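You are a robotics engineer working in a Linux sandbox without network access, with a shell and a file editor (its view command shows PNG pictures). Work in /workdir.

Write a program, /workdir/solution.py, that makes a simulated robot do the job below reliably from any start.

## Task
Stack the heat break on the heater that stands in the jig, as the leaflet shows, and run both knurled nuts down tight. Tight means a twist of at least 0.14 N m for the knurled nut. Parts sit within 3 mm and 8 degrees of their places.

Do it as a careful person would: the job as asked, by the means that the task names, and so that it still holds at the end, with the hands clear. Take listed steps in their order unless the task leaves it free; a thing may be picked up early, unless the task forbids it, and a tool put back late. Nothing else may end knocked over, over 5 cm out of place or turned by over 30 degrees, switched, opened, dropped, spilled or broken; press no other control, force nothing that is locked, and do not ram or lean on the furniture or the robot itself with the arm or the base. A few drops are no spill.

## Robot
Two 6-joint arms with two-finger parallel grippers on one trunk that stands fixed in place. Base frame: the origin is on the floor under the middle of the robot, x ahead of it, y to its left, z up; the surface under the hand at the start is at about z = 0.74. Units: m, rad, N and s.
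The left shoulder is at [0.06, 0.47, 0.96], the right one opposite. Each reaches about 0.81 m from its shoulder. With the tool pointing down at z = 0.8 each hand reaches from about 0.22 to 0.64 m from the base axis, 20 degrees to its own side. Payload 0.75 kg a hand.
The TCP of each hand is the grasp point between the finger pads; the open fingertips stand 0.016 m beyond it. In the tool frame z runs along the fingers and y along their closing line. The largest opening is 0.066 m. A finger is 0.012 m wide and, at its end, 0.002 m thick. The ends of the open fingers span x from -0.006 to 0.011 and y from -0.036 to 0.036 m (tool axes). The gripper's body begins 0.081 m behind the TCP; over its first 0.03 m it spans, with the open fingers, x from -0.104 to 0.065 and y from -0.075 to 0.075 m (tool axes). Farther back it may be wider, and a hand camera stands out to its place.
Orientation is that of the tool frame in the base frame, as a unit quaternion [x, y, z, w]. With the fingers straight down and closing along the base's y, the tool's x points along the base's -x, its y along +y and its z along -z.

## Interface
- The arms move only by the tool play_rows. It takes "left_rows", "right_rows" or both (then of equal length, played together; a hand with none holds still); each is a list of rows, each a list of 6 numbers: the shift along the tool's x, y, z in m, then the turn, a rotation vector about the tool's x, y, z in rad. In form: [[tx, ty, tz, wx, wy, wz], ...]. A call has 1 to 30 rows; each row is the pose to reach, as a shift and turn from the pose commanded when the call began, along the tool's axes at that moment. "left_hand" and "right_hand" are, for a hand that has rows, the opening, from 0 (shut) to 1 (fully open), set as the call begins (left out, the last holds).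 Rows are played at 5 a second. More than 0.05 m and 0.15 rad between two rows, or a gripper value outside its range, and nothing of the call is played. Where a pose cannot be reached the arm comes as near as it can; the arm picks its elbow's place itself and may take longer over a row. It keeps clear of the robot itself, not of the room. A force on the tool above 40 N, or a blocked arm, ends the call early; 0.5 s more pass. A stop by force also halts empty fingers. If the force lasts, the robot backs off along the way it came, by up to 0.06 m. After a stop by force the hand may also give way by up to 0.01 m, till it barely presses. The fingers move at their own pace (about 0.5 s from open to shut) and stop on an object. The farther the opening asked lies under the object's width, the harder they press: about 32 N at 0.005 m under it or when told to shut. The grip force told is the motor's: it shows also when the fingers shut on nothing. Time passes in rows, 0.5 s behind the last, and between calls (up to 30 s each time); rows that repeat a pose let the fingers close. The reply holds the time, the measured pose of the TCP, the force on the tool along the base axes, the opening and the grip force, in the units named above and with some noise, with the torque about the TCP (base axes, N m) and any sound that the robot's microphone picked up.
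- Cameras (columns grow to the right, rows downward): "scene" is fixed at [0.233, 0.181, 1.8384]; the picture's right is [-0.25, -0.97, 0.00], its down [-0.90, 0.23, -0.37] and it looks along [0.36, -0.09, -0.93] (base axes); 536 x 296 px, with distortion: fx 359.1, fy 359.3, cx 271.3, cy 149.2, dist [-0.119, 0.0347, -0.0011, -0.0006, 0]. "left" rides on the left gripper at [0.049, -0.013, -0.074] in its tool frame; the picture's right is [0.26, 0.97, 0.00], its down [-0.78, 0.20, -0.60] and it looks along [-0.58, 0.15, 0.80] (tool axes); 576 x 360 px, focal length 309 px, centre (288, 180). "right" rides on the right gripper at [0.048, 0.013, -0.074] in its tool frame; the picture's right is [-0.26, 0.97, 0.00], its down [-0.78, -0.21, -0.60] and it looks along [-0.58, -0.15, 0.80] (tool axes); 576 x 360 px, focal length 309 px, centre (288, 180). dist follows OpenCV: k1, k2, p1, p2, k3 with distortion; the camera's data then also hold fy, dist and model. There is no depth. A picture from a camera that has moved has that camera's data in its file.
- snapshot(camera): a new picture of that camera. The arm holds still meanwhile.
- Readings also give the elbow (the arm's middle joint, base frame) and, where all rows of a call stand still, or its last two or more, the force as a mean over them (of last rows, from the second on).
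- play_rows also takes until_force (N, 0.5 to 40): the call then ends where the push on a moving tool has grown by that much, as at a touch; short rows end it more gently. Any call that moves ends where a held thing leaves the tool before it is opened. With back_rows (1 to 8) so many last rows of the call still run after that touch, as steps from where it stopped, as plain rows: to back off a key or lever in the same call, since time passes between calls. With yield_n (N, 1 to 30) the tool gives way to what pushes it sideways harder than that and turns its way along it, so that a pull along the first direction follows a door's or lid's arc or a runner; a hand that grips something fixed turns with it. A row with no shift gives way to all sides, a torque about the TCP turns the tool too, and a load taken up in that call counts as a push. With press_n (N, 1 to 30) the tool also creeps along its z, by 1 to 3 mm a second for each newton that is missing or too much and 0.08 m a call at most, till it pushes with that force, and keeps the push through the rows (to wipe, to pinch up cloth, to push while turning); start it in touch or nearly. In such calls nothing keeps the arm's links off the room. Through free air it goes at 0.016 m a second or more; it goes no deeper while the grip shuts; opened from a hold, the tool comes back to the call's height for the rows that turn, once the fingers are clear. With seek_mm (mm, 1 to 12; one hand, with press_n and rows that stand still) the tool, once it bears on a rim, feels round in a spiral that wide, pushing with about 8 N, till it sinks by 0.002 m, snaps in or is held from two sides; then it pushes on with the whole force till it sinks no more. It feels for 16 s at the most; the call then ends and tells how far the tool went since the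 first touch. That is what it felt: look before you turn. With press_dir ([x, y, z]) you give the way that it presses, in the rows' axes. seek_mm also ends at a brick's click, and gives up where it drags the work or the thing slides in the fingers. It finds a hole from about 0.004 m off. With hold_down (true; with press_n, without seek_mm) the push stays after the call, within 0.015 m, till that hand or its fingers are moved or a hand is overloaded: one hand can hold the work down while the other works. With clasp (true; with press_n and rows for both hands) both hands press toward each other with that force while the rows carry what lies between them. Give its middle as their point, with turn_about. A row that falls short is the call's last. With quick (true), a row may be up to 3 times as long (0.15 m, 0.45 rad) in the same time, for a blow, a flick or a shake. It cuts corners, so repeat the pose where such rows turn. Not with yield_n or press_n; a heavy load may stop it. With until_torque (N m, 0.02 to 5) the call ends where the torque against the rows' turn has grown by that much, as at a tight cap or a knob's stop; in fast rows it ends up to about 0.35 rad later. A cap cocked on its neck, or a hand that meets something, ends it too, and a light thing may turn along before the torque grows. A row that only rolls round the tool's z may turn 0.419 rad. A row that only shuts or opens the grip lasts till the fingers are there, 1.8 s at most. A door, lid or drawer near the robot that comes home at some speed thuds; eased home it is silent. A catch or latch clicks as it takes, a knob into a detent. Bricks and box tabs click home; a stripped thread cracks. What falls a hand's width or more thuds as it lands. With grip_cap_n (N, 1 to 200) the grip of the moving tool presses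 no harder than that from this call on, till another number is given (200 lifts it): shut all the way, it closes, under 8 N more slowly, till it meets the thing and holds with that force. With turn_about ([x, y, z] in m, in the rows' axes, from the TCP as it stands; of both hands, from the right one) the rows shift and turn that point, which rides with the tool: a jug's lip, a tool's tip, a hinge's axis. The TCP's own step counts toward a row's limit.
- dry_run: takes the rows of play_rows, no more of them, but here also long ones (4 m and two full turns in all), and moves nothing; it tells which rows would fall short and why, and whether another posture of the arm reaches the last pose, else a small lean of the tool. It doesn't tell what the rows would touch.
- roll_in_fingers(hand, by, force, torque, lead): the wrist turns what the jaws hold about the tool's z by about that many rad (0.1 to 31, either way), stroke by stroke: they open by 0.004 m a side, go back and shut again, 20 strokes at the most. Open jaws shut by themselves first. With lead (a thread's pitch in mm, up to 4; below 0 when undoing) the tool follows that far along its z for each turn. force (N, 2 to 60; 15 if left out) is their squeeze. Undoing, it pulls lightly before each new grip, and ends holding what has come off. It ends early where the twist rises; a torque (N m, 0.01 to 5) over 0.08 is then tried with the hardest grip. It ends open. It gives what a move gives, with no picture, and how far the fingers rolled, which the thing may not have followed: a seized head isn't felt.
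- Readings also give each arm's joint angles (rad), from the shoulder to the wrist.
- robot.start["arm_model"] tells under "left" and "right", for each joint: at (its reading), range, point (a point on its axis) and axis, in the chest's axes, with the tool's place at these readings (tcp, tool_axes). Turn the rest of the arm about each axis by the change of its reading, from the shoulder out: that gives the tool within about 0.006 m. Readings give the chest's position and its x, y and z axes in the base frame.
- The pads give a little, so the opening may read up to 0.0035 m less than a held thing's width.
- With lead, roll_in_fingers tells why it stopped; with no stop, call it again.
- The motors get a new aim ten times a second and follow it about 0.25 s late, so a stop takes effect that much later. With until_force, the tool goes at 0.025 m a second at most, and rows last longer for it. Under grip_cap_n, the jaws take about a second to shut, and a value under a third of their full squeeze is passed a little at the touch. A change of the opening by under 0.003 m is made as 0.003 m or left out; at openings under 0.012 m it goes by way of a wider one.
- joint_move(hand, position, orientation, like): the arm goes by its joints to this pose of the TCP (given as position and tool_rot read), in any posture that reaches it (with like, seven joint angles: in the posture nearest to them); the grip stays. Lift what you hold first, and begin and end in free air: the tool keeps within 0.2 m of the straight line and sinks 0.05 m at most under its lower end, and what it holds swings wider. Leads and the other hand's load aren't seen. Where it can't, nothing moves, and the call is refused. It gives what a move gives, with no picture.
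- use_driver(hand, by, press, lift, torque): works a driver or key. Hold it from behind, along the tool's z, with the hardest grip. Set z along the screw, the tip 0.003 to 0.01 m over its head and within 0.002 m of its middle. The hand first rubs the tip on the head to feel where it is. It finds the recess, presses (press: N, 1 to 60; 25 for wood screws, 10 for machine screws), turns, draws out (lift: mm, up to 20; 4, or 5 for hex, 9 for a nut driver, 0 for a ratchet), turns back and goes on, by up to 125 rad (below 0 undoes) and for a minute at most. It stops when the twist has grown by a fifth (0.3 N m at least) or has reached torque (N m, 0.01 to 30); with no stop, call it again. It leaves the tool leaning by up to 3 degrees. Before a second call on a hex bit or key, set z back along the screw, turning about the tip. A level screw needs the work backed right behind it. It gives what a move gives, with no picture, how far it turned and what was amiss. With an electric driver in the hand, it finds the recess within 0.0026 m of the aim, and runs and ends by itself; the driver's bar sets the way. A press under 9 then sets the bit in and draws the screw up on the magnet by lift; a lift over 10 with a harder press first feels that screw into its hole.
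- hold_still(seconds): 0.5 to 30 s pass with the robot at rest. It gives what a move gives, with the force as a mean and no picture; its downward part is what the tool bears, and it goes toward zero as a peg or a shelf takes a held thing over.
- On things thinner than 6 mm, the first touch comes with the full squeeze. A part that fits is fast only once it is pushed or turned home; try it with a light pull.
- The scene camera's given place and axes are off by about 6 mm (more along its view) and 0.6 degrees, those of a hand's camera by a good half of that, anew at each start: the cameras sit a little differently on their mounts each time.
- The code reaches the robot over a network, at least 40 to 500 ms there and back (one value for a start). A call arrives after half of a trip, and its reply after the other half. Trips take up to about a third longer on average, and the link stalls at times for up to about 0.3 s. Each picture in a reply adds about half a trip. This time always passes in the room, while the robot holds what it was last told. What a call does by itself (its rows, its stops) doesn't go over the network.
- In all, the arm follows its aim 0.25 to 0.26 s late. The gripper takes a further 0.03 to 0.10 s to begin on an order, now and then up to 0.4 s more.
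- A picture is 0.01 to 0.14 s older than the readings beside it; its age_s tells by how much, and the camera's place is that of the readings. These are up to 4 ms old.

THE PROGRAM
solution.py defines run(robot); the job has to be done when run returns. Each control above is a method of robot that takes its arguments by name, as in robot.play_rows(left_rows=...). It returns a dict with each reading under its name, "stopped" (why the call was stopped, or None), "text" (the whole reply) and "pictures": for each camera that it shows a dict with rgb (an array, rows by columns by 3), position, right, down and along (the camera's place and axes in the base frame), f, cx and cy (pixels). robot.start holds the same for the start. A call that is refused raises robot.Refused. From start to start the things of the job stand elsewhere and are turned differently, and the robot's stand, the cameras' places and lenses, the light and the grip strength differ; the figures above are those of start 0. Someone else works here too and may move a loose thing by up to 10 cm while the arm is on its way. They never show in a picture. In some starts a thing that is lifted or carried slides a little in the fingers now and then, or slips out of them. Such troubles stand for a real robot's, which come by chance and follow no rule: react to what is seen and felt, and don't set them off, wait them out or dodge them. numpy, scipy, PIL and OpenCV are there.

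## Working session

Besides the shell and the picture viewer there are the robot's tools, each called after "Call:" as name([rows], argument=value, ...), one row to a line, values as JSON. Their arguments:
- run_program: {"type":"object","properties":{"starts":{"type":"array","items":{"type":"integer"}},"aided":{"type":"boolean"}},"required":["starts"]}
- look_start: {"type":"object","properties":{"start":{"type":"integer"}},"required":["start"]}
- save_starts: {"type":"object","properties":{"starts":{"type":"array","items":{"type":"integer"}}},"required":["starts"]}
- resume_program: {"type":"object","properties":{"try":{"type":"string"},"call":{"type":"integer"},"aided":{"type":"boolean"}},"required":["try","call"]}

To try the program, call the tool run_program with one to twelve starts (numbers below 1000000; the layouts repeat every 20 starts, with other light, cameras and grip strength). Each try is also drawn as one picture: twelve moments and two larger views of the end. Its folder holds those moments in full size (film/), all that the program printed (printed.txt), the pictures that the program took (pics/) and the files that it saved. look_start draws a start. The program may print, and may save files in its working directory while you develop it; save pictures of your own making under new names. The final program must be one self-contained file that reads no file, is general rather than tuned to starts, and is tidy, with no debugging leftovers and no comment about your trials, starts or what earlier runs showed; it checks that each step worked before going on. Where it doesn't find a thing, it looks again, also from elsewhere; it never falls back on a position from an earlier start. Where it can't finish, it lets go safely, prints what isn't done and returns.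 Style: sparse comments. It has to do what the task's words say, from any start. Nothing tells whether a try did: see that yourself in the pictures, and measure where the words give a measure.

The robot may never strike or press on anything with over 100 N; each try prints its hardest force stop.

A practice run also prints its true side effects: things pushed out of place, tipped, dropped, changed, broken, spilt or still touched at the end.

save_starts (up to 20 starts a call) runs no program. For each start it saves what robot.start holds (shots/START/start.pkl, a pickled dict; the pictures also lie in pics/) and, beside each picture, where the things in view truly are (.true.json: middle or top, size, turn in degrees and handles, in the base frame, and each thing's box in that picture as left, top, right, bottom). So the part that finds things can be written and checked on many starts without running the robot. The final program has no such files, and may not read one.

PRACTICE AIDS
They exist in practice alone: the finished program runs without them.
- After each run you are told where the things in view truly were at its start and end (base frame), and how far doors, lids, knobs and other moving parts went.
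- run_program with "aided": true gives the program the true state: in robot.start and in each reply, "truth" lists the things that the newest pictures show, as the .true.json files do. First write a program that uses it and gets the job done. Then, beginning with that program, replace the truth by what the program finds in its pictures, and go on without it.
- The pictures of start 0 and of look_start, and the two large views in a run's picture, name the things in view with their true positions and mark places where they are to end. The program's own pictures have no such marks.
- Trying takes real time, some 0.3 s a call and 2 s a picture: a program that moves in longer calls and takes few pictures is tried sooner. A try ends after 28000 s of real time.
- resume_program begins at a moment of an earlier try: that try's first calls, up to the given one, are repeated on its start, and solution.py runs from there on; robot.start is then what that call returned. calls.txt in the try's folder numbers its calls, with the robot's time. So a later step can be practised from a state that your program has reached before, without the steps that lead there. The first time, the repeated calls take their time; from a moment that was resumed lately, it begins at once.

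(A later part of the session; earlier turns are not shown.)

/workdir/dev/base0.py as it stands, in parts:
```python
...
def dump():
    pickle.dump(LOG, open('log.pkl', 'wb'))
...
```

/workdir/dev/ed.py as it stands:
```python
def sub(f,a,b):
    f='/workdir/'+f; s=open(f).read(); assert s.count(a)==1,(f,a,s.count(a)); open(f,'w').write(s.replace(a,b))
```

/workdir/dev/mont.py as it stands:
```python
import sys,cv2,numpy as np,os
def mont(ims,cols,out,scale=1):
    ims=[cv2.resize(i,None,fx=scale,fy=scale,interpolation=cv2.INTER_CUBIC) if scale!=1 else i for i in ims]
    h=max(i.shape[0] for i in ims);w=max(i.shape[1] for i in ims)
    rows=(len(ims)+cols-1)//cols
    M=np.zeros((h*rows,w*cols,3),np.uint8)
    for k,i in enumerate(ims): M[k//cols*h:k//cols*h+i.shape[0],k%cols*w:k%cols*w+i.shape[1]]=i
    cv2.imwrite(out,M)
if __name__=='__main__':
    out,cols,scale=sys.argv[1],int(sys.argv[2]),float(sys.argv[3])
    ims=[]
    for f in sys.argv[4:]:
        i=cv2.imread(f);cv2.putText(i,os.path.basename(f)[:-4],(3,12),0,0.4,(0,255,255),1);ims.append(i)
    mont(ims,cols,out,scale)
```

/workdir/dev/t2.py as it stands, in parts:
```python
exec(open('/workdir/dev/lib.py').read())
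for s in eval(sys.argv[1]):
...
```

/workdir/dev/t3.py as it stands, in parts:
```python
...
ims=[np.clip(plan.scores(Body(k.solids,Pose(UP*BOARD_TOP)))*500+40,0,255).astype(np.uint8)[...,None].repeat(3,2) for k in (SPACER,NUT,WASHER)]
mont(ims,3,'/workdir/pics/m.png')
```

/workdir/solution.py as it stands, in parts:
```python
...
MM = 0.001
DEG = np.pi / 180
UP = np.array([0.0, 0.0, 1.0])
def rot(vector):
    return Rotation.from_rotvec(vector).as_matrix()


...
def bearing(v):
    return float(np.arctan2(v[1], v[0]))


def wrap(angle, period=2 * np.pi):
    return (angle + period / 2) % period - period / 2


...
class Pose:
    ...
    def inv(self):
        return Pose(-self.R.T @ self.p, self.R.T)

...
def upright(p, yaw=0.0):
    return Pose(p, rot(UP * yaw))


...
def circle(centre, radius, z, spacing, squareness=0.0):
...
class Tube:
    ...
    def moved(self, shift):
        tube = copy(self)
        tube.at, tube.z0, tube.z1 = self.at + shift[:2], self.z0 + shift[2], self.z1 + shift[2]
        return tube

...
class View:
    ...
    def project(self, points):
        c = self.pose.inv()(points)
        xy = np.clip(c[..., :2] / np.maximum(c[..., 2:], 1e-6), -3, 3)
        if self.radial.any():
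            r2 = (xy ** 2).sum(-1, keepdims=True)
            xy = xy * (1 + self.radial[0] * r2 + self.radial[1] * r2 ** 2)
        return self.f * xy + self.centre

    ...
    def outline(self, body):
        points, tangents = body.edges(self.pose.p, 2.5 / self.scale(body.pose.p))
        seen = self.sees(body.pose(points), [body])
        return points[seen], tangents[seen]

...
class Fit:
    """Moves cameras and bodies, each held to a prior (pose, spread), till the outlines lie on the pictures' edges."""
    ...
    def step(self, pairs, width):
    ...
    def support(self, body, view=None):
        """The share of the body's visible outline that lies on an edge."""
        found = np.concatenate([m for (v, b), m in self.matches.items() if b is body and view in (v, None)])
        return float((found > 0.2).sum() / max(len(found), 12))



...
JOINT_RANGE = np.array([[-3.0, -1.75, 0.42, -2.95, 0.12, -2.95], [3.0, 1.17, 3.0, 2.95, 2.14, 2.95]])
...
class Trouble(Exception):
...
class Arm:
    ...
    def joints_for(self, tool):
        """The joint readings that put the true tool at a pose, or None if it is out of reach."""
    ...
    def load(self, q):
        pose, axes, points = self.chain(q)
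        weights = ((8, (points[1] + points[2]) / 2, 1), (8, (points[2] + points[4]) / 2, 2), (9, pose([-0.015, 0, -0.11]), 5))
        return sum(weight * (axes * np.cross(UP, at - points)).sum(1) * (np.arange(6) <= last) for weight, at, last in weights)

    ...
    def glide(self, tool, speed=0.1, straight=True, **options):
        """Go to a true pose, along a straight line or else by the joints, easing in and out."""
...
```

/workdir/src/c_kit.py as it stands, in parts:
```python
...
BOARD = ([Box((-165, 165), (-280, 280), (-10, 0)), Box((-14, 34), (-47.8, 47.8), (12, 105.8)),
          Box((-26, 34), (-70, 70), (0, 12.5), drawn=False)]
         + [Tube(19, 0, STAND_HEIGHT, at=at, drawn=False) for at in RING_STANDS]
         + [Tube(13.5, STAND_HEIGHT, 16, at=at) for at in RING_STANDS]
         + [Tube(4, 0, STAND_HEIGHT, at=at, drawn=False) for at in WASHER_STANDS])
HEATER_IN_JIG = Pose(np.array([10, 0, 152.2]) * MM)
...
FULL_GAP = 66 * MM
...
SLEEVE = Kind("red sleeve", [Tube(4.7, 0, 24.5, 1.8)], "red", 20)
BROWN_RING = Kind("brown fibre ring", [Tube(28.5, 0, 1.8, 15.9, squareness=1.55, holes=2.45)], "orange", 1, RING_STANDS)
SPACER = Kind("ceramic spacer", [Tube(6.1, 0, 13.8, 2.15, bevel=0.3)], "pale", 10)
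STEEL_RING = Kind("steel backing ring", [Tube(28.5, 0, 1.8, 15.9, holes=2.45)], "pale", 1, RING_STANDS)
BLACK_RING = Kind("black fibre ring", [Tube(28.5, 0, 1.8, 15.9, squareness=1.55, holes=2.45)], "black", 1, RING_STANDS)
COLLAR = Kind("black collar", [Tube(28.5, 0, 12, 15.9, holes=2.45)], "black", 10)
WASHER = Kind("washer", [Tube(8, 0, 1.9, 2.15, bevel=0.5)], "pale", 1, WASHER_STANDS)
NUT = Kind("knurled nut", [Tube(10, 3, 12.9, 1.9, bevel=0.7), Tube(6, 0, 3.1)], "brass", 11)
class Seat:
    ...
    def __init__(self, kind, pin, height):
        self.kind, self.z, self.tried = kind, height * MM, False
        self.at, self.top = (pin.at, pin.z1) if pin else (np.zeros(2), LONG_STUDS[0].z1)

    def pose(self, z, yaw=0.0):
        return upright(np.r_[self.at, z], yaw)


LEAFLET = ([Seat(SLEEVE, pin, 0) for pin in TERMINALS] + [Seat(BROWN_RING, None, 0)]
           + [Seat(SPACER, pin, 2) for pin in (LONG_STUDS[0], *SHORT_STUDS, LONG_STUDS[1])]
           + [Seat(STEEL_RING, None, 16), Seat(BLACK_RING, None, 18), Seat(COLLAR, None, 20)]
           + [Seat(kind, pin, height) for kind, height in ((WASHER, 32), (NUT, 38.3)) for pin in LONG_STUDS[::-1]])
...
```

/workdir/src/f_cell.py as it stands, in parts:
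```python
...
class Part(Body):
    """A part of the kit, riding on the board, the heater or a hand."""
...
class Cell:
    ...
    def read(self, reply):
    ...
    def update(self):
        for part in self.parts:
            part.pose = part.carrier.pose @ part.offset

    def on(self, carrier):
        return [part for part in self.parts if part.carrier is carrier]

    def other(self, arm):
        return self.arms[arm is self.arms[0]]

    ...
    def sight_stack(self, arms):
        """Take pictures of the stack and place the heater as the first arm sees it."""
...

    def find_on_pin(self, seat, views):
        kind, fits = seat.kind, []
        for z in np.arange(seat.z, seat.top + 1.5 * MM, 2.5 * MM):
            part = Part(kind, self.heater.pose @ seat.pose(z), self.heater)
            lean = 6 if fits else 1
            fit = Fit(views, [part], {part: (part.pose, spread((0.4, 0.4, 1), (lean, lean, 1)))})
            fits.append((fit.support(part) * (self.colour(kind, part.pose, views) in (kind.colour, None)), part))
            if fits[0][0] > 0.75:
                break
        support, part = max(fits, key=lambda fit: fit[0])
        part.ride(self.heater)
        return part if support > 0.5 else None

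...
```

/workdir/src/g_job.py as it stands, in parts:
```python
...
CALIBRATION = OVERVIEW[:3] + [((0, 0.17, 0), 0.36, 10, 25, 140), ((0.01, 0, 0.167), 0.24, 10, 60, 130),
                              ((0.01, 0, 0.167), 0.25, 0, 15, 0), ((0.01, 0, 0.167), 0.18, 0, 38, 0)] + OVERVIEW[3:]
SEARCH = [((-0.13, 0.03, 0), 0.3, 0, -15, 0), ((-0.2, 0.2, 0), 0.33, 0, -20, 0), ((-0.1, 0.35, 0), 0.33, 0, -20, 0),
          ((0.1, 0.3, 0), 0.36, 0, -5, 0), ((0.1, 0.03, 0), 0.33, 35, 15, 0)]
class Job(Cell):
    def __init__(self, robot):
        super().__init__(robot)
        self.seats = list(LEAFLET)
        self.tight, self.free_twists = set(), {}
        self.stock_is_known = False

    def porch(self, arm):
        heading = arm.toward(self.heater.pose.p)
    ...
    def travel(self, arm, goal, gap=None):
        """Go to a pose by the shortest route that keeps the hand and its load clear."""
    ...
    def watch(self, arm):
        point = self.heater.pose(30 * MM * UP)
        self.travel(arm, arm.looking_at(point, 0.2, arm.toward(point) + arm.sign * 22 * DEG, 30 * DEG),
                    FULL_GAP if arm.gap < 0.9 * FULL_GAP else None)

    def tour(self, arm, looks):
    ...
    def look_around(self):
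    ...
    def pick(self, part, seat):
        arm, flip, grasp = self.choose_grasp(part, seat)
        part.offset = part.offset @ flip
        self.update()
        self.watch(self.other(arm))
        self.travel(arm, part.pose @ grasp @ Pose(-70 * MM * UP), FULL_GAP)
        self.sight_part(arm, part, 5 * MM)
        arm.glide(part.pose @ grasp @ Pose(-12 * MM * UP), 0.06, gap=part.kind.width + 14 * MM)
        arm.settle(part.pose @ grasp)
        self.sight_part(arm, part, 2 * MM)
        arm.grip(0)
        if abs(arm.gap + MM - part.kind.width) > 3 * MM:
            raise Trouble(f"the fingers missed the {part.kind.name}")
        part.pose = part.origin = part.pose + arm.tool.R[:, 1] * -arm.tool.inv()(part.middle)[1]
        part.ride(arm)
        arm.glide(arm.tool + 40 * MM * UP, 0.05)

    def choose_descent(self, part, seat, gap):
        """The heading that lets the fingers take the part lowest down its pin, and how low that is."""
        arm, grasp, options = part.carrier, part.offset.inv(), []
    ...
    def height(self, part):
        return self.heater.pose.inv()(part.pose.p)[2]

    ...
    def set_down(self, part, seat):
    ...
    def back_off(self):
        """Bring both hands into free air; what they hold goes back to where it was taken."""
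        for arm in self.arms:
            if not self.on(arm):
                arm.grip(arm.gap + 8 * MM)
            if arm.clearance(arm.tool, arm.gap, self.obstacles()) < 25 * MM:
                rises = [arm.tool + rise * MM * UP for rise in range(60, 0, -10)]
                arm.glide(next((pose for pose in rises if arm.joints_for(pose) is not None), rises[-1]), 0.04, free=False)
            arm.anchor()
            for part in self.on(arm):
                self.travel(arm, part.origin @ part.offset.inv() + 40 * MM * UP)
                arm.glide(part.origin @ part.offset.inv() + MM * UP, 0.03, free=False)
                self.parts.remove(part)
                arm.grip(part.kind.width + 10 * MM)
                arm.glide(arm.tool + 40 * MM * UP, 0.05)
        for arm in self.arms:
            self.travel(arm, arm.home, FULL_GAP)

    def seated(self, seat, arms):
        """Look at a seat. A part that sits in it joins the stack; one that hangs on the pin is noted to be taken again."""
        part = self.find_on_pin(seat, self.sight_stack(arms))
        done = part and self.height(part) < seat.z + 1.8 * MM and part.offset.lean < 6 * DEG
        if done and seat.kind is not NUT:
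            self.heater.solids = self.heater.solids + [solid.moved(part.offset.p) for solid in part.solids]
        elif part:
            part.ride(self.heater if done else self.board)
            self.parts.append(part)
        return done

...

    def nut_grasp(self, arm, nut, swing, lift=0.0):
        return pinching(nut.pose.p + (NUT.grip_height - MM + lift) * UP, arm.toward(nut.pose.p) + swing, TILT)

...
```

```bash
cd /workdir && python3 - <<'EOF'
exec(open('/workdir/dev/ed.py').read())
sub('src/c_kit.py','        self.kind, self.z, self.tried = kind, height * MM, False\n','        self.kind, self.z = kind, height * MM\n')
s=open('src/g_job.py').read()
a=s.index('    def seated(self'); b=s.index('    def nut_grasp(')
s=s[:a]+'''    def sits(self, part, seat):
        return part is not None and self.height(part) < seat.z + 1.8 * MM and part.offset.lean < 6 * DEG

    def fill(self, seat):
        part = None
        if seat is self.last_tried:
            for arm in self.arms:
                self.watch(arm)
            with suppress(Trouble):
                part = self.find_on_pin(seat, self.arms)
        if not self.sits(part, seat):
            if part:
                self.parts.append(part)
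            else:
                if not self.stock_is_known:
                    self.look_around()
                loose = [part for part in self.on(self.board) if part.kind is seat.kind]
                part = min(loose, key=lambda part: part.pose.p[0] - 0.1 * abs(part.pose.p[1]))
            arm, self.last_tried = self.pick(part, seat), seat
            self.set_down(part, seat)
            part = self.find_on_pin(seat, [arm, self.other(arm)])
            if not self.sits(part, seat):
                raise Trouble(f"the {seat.kind.name} has not come to rest in its seat")
        if seat.kind is NUT:
            self.parts.append(part)
        else:
            self.heater.solids = self.heater.solids + [solid.moved(part.offset.p) for solid in part.solids]

'''+s[b:]
open('src/g_job.py','w').write(s)
sub('src/g_job.py','        self.stock_is_known = False\n\n    def porch','        self.stock_is_known, self.last_tried = False, None\n\n    def porch')
sub('src/g_job.py','        arm.glide(arm.tool + 40 * MM * UP, 0.05)\n\n    def choose_descent','        arm.glide(arm.tool + 40 * MM * UP, 0.05)\n        return arm\n\n    def choose_descent')
sub('src/g_job.py','            if not self.on(arm):\n','            if not self.on(arm) and arm.reply[arm.side + "_grip_force"] > 2:\n')
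sub('src/f_cell.py','''    def find_on_pin(self, seat, views):
        kind, fits = seat.kind, []''','''    def find_on_pin(self, seat, arms):
        kind, views, fits = seat.kind, self.sight_stack(arms), []''')
EOF
cp dev/hook.py dev/hook0.py
cat > dev/hook.py <<'EOF'


# ---- dev hooks
import pickle, time, traceback, io, base64, zlib
np.set_printoptions(precision=2, suppress=True, linewidth=200)
OUT, LOG, CALLS, CHECK, PICS, FITS, TRUTH, T0 = [], {}, [0], {}, {}, [], {}, time.time()
def say(*a):
    OUT.append(' '.join(' '.join(str(x).split()) if isinstance(x, np.ndarray) else '%.2f' % x if isinstance(x, float) else str(x) for x in a))
_print = print
class Counted:
    def __init__(s, robot): s._r = robot; s.start = robot.start; s.Refused = robot.Refused; s.truth = None; s.t = 0
    def __getattr__(s, n):
        f = getattr(s._r, n)
        def g(**k):
            CALLS[0] += 1
            try: r = f(**k)
            except s.Refused as e: say('  !refused', CALLS[0], n, e); raise
            if r.get('truth'): s.truth = TRUTH[CALLS[0]] = r['truth']
            if n == 'snapshot':
                p = dict(r['pictures'][k['camera']]); p['rgb'] = cv2.imencode('.png', np.asarray(p['rgb'], np.uint8))[1]; PICS[CALLS[0]] = p
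            else:
                s.t = r['time_s']
                extra = [l for l in r.get('text', '').split('\n') if l and not l.startswith(('left_', 'right_', 'time_s', 'chest'))]
                if r.get('stopped') or any(w in l for l in extra for w in ('sound', 'heard', 'short', 'reach', 'itself')): say('  !call', CALLS[0], n, r.get('stopped'), '|'.join(extra)[:400])
            return r
        return g
class Pk(pickle.Pickler):
    def persistent_id(s, o):
        if isinstance(o, Counted): return 'robot'
        if isinstance(o, type) and globals().get(o.__name__) is o and o.__module__ == __name__: return o.__name__
        if isinstance(o, Kind): return next(k for k, v in globals().items() if v is o and k.isupper())
        if isinstance(o, Seat): return 'LEAFLET[%d]' % LEAFLET.index(o)
        if o is BOARD: return 'BOARD'
def checkpoint(obj, tag=None):
    b = io.BytesIO(); Pk(b).dump(obj); CHECK[(CALLS[0], tag) if tag else CALLS[0]] = zlib.compress(b.getvalue())
def unpack(blob, robot):
    class U(pickle.Unpickler):
        def persistent_load(s, k): return robot if k == 'robot' else eval(k)
    return U(io.BytesIO(zlib.decompress(blob))).load()
def restore(robot):
    if 'STATE' not in globals(): return None
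    CALLS[0] = STATE[0]
    return unpack(base64.b64decode(STATE[1]), robot)
_fit = Fit.__init__
def fit_init(s, views, bodies, *a):
    _fit(s, views, bodies, *a); FITS.append('/'.join('%.2f' % s.support(bodies[0], v) for v in views[:2]))
Fit.__init__ = fit_init
_view = Cell.view
VIEWS = []
def view_(s, *a):
    v = _view(s, *a); v.call = CALLS[0]; VIEWS.append(v); del VIEWS[:-2]; return v
Cell.view = view_
def tell(c, part):
    t = c.robot.truth
    if not t or part is None: return ''
    x = [x for x in t if part.kind.name.split()[0] in x['name'] and part.kind.name.split()[-1] in x['name']]
    if not x: return 'T none'
    m = c.heater.pose.inv()(part.middle); H = [h for h in t if 'heater' in h['name']]
    H = upright(np.array(H[0]['centre']) + [0, 0, .0522], H[0]['yaw'] * DEG) if H else Pose([.554, -.008, .9022])
    x = min(x, key=lambda x: np.linalg.norm(H.inv()(x['centre']) - m))
    return 'T %s y%s t%s' % (' '.join('%.1f' % v for v in (H.inv()(x['centre']) - m) / MM), x.get('yaw'), x.get('tilt'))
def rel(c, part):
    P = c.heater.pose.inv() @ part.pose
    return np.r_[P.p / MM, P.lean / DEG, wrap(P.yaw, np.pi / 2) / DEG * part.kind.is_ring].round(1)
def spy(cls, name, after, keep=False):
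    f = getattr(cls, name)
    def g(s, *a, **k):
        n = CALLS[0]; k0 = len(FITS); before = [x.pose for x in a if isinstance(x, Part)]; r = None
        if keep: checkpoint((s, a), name)
        try:
            r = f(s, *a, **k); return r
        finally:
            part = r if isinstance(r, Part) else next((x for x in a if isinstance(x, Part)), None)
            try:
                d = part.pose - before[0] if before else np.zeros(6)
                say(' ', n, name, *FITS[k0:][:8] * keep, *after(s, a, r, part, np.r_[d[:3] / MM, d[3:] / DEG].round(1)))
                for v in VIEWS * keep:
                    if v.call > n: LOG[v.call] = dict(tag=name, uv=[v.project(b.pose(v.outline(b)[0])).astype(np.float32) for b in (s.heater, part) if b])
            except Exception as e: say('  spy', name, repr(e))
    setattr(cls, name, g)
spy(Cell, 'sight_part', lambda c, a, r, p, d: ('d', d, tell(c, p)), True)
spy(Cell, 'sight_load', lambda c, a, r, p, d: ('d', d, 'at', rel(c, p), tell(c, p)), True)
spy(Cell, 'find_on_pin', lambda c, a, r, p, d: (p and rel(c, p), tell(c, p)), True)
spy(Job, 'sight_nut', lambda c, a, r, p, d: (rel(c, p)[2], tell(c, p)), True)
spy(Cell, 'take_stock', lambda c, a, r, p, d: ('missing', [k.name for k in r], [(p.kind.name.split()[0], *(c.board.pose.inv()(p.middle) / MM).round().astype(int).tolist(), round(p.pose.lean / DEG)) for p in c.on(c.board)] if CALLS[0] > 70 else ''))
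spy(Job, 'calibrate', lambda c, a, r, p, d: (len(a[0].sightings), FITS[-8:]))
spy(Job, 'choose_grasp', lambda c, a, r, p, d: (r[0].side, 'tilt', 180 - r[2].lean / DEG, 'head', bearing((p.pose @ r[1] @ r[2]).R[:, 2]) / DEG))
spy(Job, 'pick', lambda c, a, r, p, d: ('gap', r and r.gap / MM))
spy(Job, 'choose_descent', lambda c, a, r, p, d: (r[0] / DEG, r[1] / MM))
spy(Job, 'set_down', lambda c, a, r, p, d: ('released at', rel(c, p)))
_follow = Arm.follow
FT = []
def follow_(s, *a, **k):
    _follow(s, *a, **k); FT.append((np.array(s.reply[s.side + '_ft_force']), np.array(s.reply[s.side + '_torque']), s.gap / MM, s.reply[s.side + '_grip_force']))
Arm.follow = follow_
spy(Job, 'stroke', lambda c, a, r, p, d: (round(a[2] / DEG), a[3], *FT[-2]))
_persist = Job.persist
def persist_(s, step, subject):
    def logged(x):
        checkpoint(s); say('STEP', CALLS[0], step.__name__, 14 - len(s.seats), x.kind.name, 't', s.robot.t, 'real', int(time.time() - T0))
        if step.__name__ == 'tighten' and globals().get('NO_NUTS'): raise SystemExit
        return step(x)
    return _persist(s, logged, subject)
Job.persist = persist_
def finish():
    pickle.dump(dict(log=LOG, check=CHECK, pics=PICS, truth=TRUTH), open('dbg.pkl', 'wb'))
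    open('out.txt', 'w').write('\n'.join(OUT) + '\n')
_run = run
def main(robot):
    job = restore(robot)
    if job: Job.__init__ = lambda s, r: None; Job.__new__ = lambda cls, r: job
    _run(robot)
def run(robot):
    globals()['print'] = lambda *a: (say('PRINT', CALLS[0], *a), _print(*a))
    r = Counted(robot)
    try: main(r)
    except SystemExit: pass
    except Exception: say(traceback.format_exc())
    say('END', CALLS[0], 't', r.t, 'real', int(time.time() - T0)); finish()
EOF
cat > dev/mk.py <<'EOF'
import sys,glob,pickle,base64
# usage: mk.py (experiment.py | 'python text') [RUNFOLDER CALL];  mk.py final
s=''.join(open(f).read() for f in sorted(glob.glob('/workdir/src/[a-y]_*.py')))
if sys.argv[1]!='final':
    s+=open('/workdir/dev/hook.py').read()+(open(sys.argv[1]).read() if sys.argv[1].endswith('.py') else sys.argv[1]+'\n')
if len(sys.argv)>2:
    c=pickle.load(open(glob.glob(f'/workdir/runs/{sys.argv[2]}/dbg.pkl')[0],'rb'))['check'][int(sys.argv[3])]
    s+='\nSTATE=(%s,%r)\n'%(sys.argv[3],base64.b64encode(c))
open('/workdir/solution.py','w').write(s)
compile(s,'s','exec')
EOF
cat > dev/lib.py <<'EOF'
import glob,sys,json
sys.path.insert(0,'/workdir/dev')
SRC=''.join(open(f).read() for f in sorted(glob.glob('/workdir/src/[a-y]_*.py')))+open('/workdir/dev/hook.py').read()
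open('/tmp/src_all.py','w').write(SRC)
exec(compile(SRC,'/tmp/src_all.py','exec'))
from mont import mont
def draw(v, bodies, sc=2, tag='', crop=None):
    im=cv2.resize(v.rgb[:,:,::-1].astype(np.uint8),None,fx=sc,fy=sc,interpolation=cv2.INTER_CUBIC)
    for k,b in enumerate(bodies):
        for u in (v.project(b.pose(v.outline(b)[0]))+.5)*sc-.5: cv2.circle(im,(int(round(u[0])),int(round(u[1]))),0 if sc<2.5 else 1,(0,255,255) if k==len(bodies)-1 else (255,0,255),-1)
    if crop:
        c=v.project(bodies[-1].pose.p)*sc; w=int(crop*sc)
        x=int(np.clip(c[0]-w/2,0,im.shape[1]-w));y=int(np.clip(c[1]-w/2,0,im.shape[0]-w));im=im[y:y+w,x:x+w]
    im=im[::-1,::-1].copy()
    cv2.putText(im,str(tag),(3,12),0,0.45,(0,255,255),1)
    return im
def dbg(run): return pickle.load(open(f'/workdir/runs/{run}/dbg.pkl','rb'))
class Fake:
    Refused=KeyError; start=None
    def __init__(s,D): s.D=D
    def snapshot(s,camera):
        p=dict(s.D['pics'][CALLS[0]]); p['rgb']=cv2.imdecode(p['rgb'],1); return dict(pictures={camera:p},truth=s.D['truth'].get(CALLS[0]))
def at_call(D,key):
    CALLS[0]=key[0] if isinstance(key,tuple) else key
    return unpack(D['check'][key],Counted(Fake(D)))
LAY=[(SLEEVE,-70,225,0),(SLEEVE,-15,225,0),(BROWN_RING,75,130,12),(SPACER,-70,170,0),(SPACER,-70,120,0),(SPACER,-15,170,0),(SPACER,-15,120,0),(STEEL_RING,75,220,12),(BLACK_RING,75,-130,12),(COLLAR,75,-220,0),(WASHER,-70,-120,12),(WASHER,-15,-120,12),(NUT,-70,-185,0),(NUT,-15,-185,0)]
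EOF
cat > dev/ov.py <<'EOF'
import pickle,glob,cv2,numpy as np,sys
sys.path.insert(0,'/workdir/dev')
from mont import mont
# usage: ov.py RUNFOLDER cols scale "[call numbers]" [cropw croph] ; crop is centred on last body's outline; pictures are turned upright
D=pickle.load(open(f'/workdir/runs/{sys.argv[1]}/dbg.pkl','rb'))
cols=int(sys.argv[2]);sc=float(sys.argv[3]);ims=[]
for i in eval(sys.argv[4]):
    if i not in D['pics']: continue
    d=D['log'].get(i,dict(tag='',uv=[]));im=cv2.imdecode(D['pics'][i]['rgb'],1)[:,:,::-1];im=(255*(im/255.)**.75).astype(np.uint8)
    im=cv2.resize(im,None,fx=sc,fy=sc,interpolation=cv2.INTER_CUBIC)
    for k,uv in enumerate(d['uv']):
        for u in (uv+.5)*sc-.5: cv2.circle(im,(int(round(u[0])),int(round(u[1]))),0 if sc<2.5 else 1,(0,255,255) if k==len(d['uv'])-1 else (255,0,255),-1)
    if len(sys.argv)>5:
        w,h=int(int(sys.argv[5])*sc),int(int(sys.argv[6])*sc)
        c=d['uv'][-1].mean(0)*sc if len(d['uv']) and len(d['uv'][-1]) else np.array([288,100])*sc
        x=int(np.clip(c[0]-w/2,0,im.shape[1]-w));y=int(np.clip(c[1]-h/2,0,im.shape[0]-h));im=im[y:y+h,x:x+w]
    im=im[::-1,::-1].copy();cv2.putText(im,f"{i} {d['tag']}",(3,12),0,0.45,(0,255,255),1);ims.append(im)
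mont(ims,cols,'/workdir/pics/m.png')
EOF
cat > dev/kinsim.py <<'EOF'
# runs the job's logic on an ideal kinematic robot, perception stubbed out
exec(open('/workdir/dev/lib.py').read())
class Kin:
    Refused=KeyError
    def __init__(s,n):
        s.start=pickle.load(open(f'/workdir/shots/{n}/start.pkl','rb')); s.r={k:v for k,v in s.start.items() if k!='pictures'}; s.r['text']=''; s.r['stopped']=None
        s.A={d:Arm(s,d,None) for d in('left','right')}; s.cmd={}; s.width=0
    def go(s,d,P):
        a=s.A[d]; s.cmd[d]=P; R=JOINT_RANGE.copy(); JOINT_RANGE[0]-=.12; JOINT_RANGE[1]+=.12; q=a.joints_for(P); JOINT_RANGE[:]=R
        s.r[d+'_joint angles']=np.insert(q,2,0); s.r[d+'_position']=P.p; s.r[d+'_tool_rot']=Rotation.from_matrix(P.R).as_quat(); return dict(s.r)
    def joint_move(s,hand,position,orientation,like): return s.go(hand,Pose(position,Rotation.from_quat(orientation).as_matrix()))
    def play_rows(s,**k):
        d='left' if 'left_rows' in k else 'right'; rows=np.array([[0]*6]+k[d+'_rows']); P=[Pose(r[:3],rot(r[3:])) for r in rows]
        hop=np.linalg.norm(np.array([b-a for a,b in zip(P,P[1:])]).reshape(-1,2,3),axis=2).max(0); assert np.all(hop<np.array([.05,.15])*(3 if k.get('quick') else 1)),hop
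        if d+'_hand' in k: s.r[d+'_finger_gap']=k[d+'_hand']*FULL_GAP or s.width-MM
        s.r['time_s']+=len(rows)*.2+.6; s.r[d+'_torque']=[0,0,.3*(k.get('grip_cap_n',0)>20)]
        return s.go(d,s.cmd[d]@P[-1])
def stub(lay):
    def look(s):
        s.board.pose=Pose([.544+DX,-.008,.75]); s.heater.pose=s.board.pose@HEATER_IN_JIG
        for a in s.arms: s.travel(a,a.home)
        for a in s.arms: print('looks',[len(list(s.tour(a,L))) for L in (CALIBRATION,SEARCH)])
        s.parts=[Part(k,s.board.pose@P,s.board) for k,P in lay]; s.stock_is_known=True
    Job.look_around=look
    def sp(s,a,p,r): s.robot._r.width=p.kind.width
    Cell.sight_part=sp; Cell.sight_load=lambda s,p:None
    Cell.find_on_pin=lambda s,seat,arms:Part(seat.kind,s.heater.pose@seat.pose(seat.z),s.heater)
    def sn(s,a,n): n.offset=n.offset+UP*-MM*(n.offset.p[2]>.034); s.update()
    Job.sight_nut=sn
DX=0
if __name__=='__main__':
    DX=float(sys.argv[2])
    stub([(k,Pose(np.array(x)*MM)) for k,*x in LAY])
    spy(Job,'travel',lambda c,a,r,p,d:(a[0].side,CALLS[0]))
    r=Counted(Kin(int(sys.argv[1])))
    try: _run(r)
    finally: print('\n'.join(l for l in OUT if 'stroke' not in l and not ('travel' in l and int(l.split()[-1])-int(l.split()[0])<2) and 'pick' not in l and 'set_down' not in l))
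EOF
time python3 dev/kinsim.py 5 0.015 | uniq -f1 | paste -sd' ' | sed 's/STEP/\nSTEP/g; s/  */ /g; s/choose_//g'
```

```text
looks [8, 5] 
STEP 0 fill 0 red sleeve t 0 real 0 0 travel left 2 2 travel right 4 7 travel left 9 10 travel left 12 23 travel right 25 26 travel right 28 35 grasp left tilt 48.00 head -45.00 36 travel left 38 42 descent -67.20 11.90 42 travel left 44 44 descent -67.20 11.90 
STEP 50 fill 1 red sleeve t 157.20 real 6 50 grasp left tilt 48.00 head -45.00 50 travel left 52 56 descent -19.20 9.90 56 travel left 59 59 descent -19.20 9.90 
STEP 64 fill 2 brown fibre ring t 198.00 real 9 64 grasp left tilt 48.00 head -45.00 64 travel left 66 70 descent -43.20 6.90 70 travel left 72 72 descent -43.20 6.90 
STEP 77 fill 3 ceramic spacer t 230.20 real 11 77 grasp left tilt 48.00 head 25.00 77 travel left 79 83 descent -31.20 15.90 83 travel left 85 85 descent -31.20 15.90 
STEP 90 fill 4 ceramic spacer t 265.20 real 15 90 grasp left tilt 48.00 head 20.00 90 travel left 92 96 descent -37.20 18.80 96 travel left 98 98 descent -37.20 18.80 
STEP 103 fill 5 ceramic spacer t 307.00 real 18 103 grasp left tilt 48.00 head -65.00 103 travel left 105 109 descent -25.20 2.80 109 travel left 112 112 descent -25.20 2.80 
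STEP 117 fill 6 ceramic spacer t 347.20 real 22 117 grasp left tilt 48.00 head -90.00 117 travel left 119 123 descent -43.20 2.90 123 travel left 125 125 descent -43.20 2.90 
STEP 130 fill 7 steel backing ring t 380.20 real 25 130 grasp left tilt 48.00 head -45.00 130 travel left 132 136 descent -43.20 16.90 136 travel left 138 138 descent -43.20 16.90 
STEP 143 fill 8 black fibre ring t 411.40 real 27 143 grasp right tilt 48.00 head 45.00 149 descent 42.23 25.90 149 travel right 151 151 descent 42.23 25.90 
STEP 156 fill 9 black collar t 442.40 real 29 156 grasp right tilt 48.00 head 45.00 156 travel right 158 162 descent 42.23 20.90 162 travel right 164 164 descent 42.23 20.90 
STEP 169 fill 10 washer t 474.00 real 32 169 grasp right tilt 48.00 head 90.00 169 travel right 172 176 descent 36.23 38.90 176 travel right 178 178 descent 36.23 38.90 
STEP 183 fill 11 washer t 512.00 real 35 183 grasp right tilt 48.00 head 90.00 183 travel right 185 189 descent 18.23 35.90 189 travel right 191 191 descent 18.23 35.90 
STEP 196 fill 12 knurled nut t 544.40 real 38 196 grasp right tilt 48.00 head 25.00 196 travel right 198 202 descent 42.23 38.90 202 travel right 204 204 descent 42.23 38.90 
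STEP 209 fill 13 knurled nut t 579.20 real 41 209 grasp right tilt 48.00 head 70.00 209 travel right 212 216 descent 42.23 38.90 216 travel right 218 218 descent 42.23 38.90 
STEP 223 tighten 14 knurled nut t 616.60 real 44 224 travel left 226 
STEP 246 tighten 14 knurled nut t 691.40 real 45 
STEP 268 tighten 14 knurled nut t 773.00 real 45
real	0m46.834s
user	0m46.943s
sys	0m0.085s
```

```bash
cd /workdir && python3 dev/mk.py "NO_NUTS=True"
```

```text
(no output)
```

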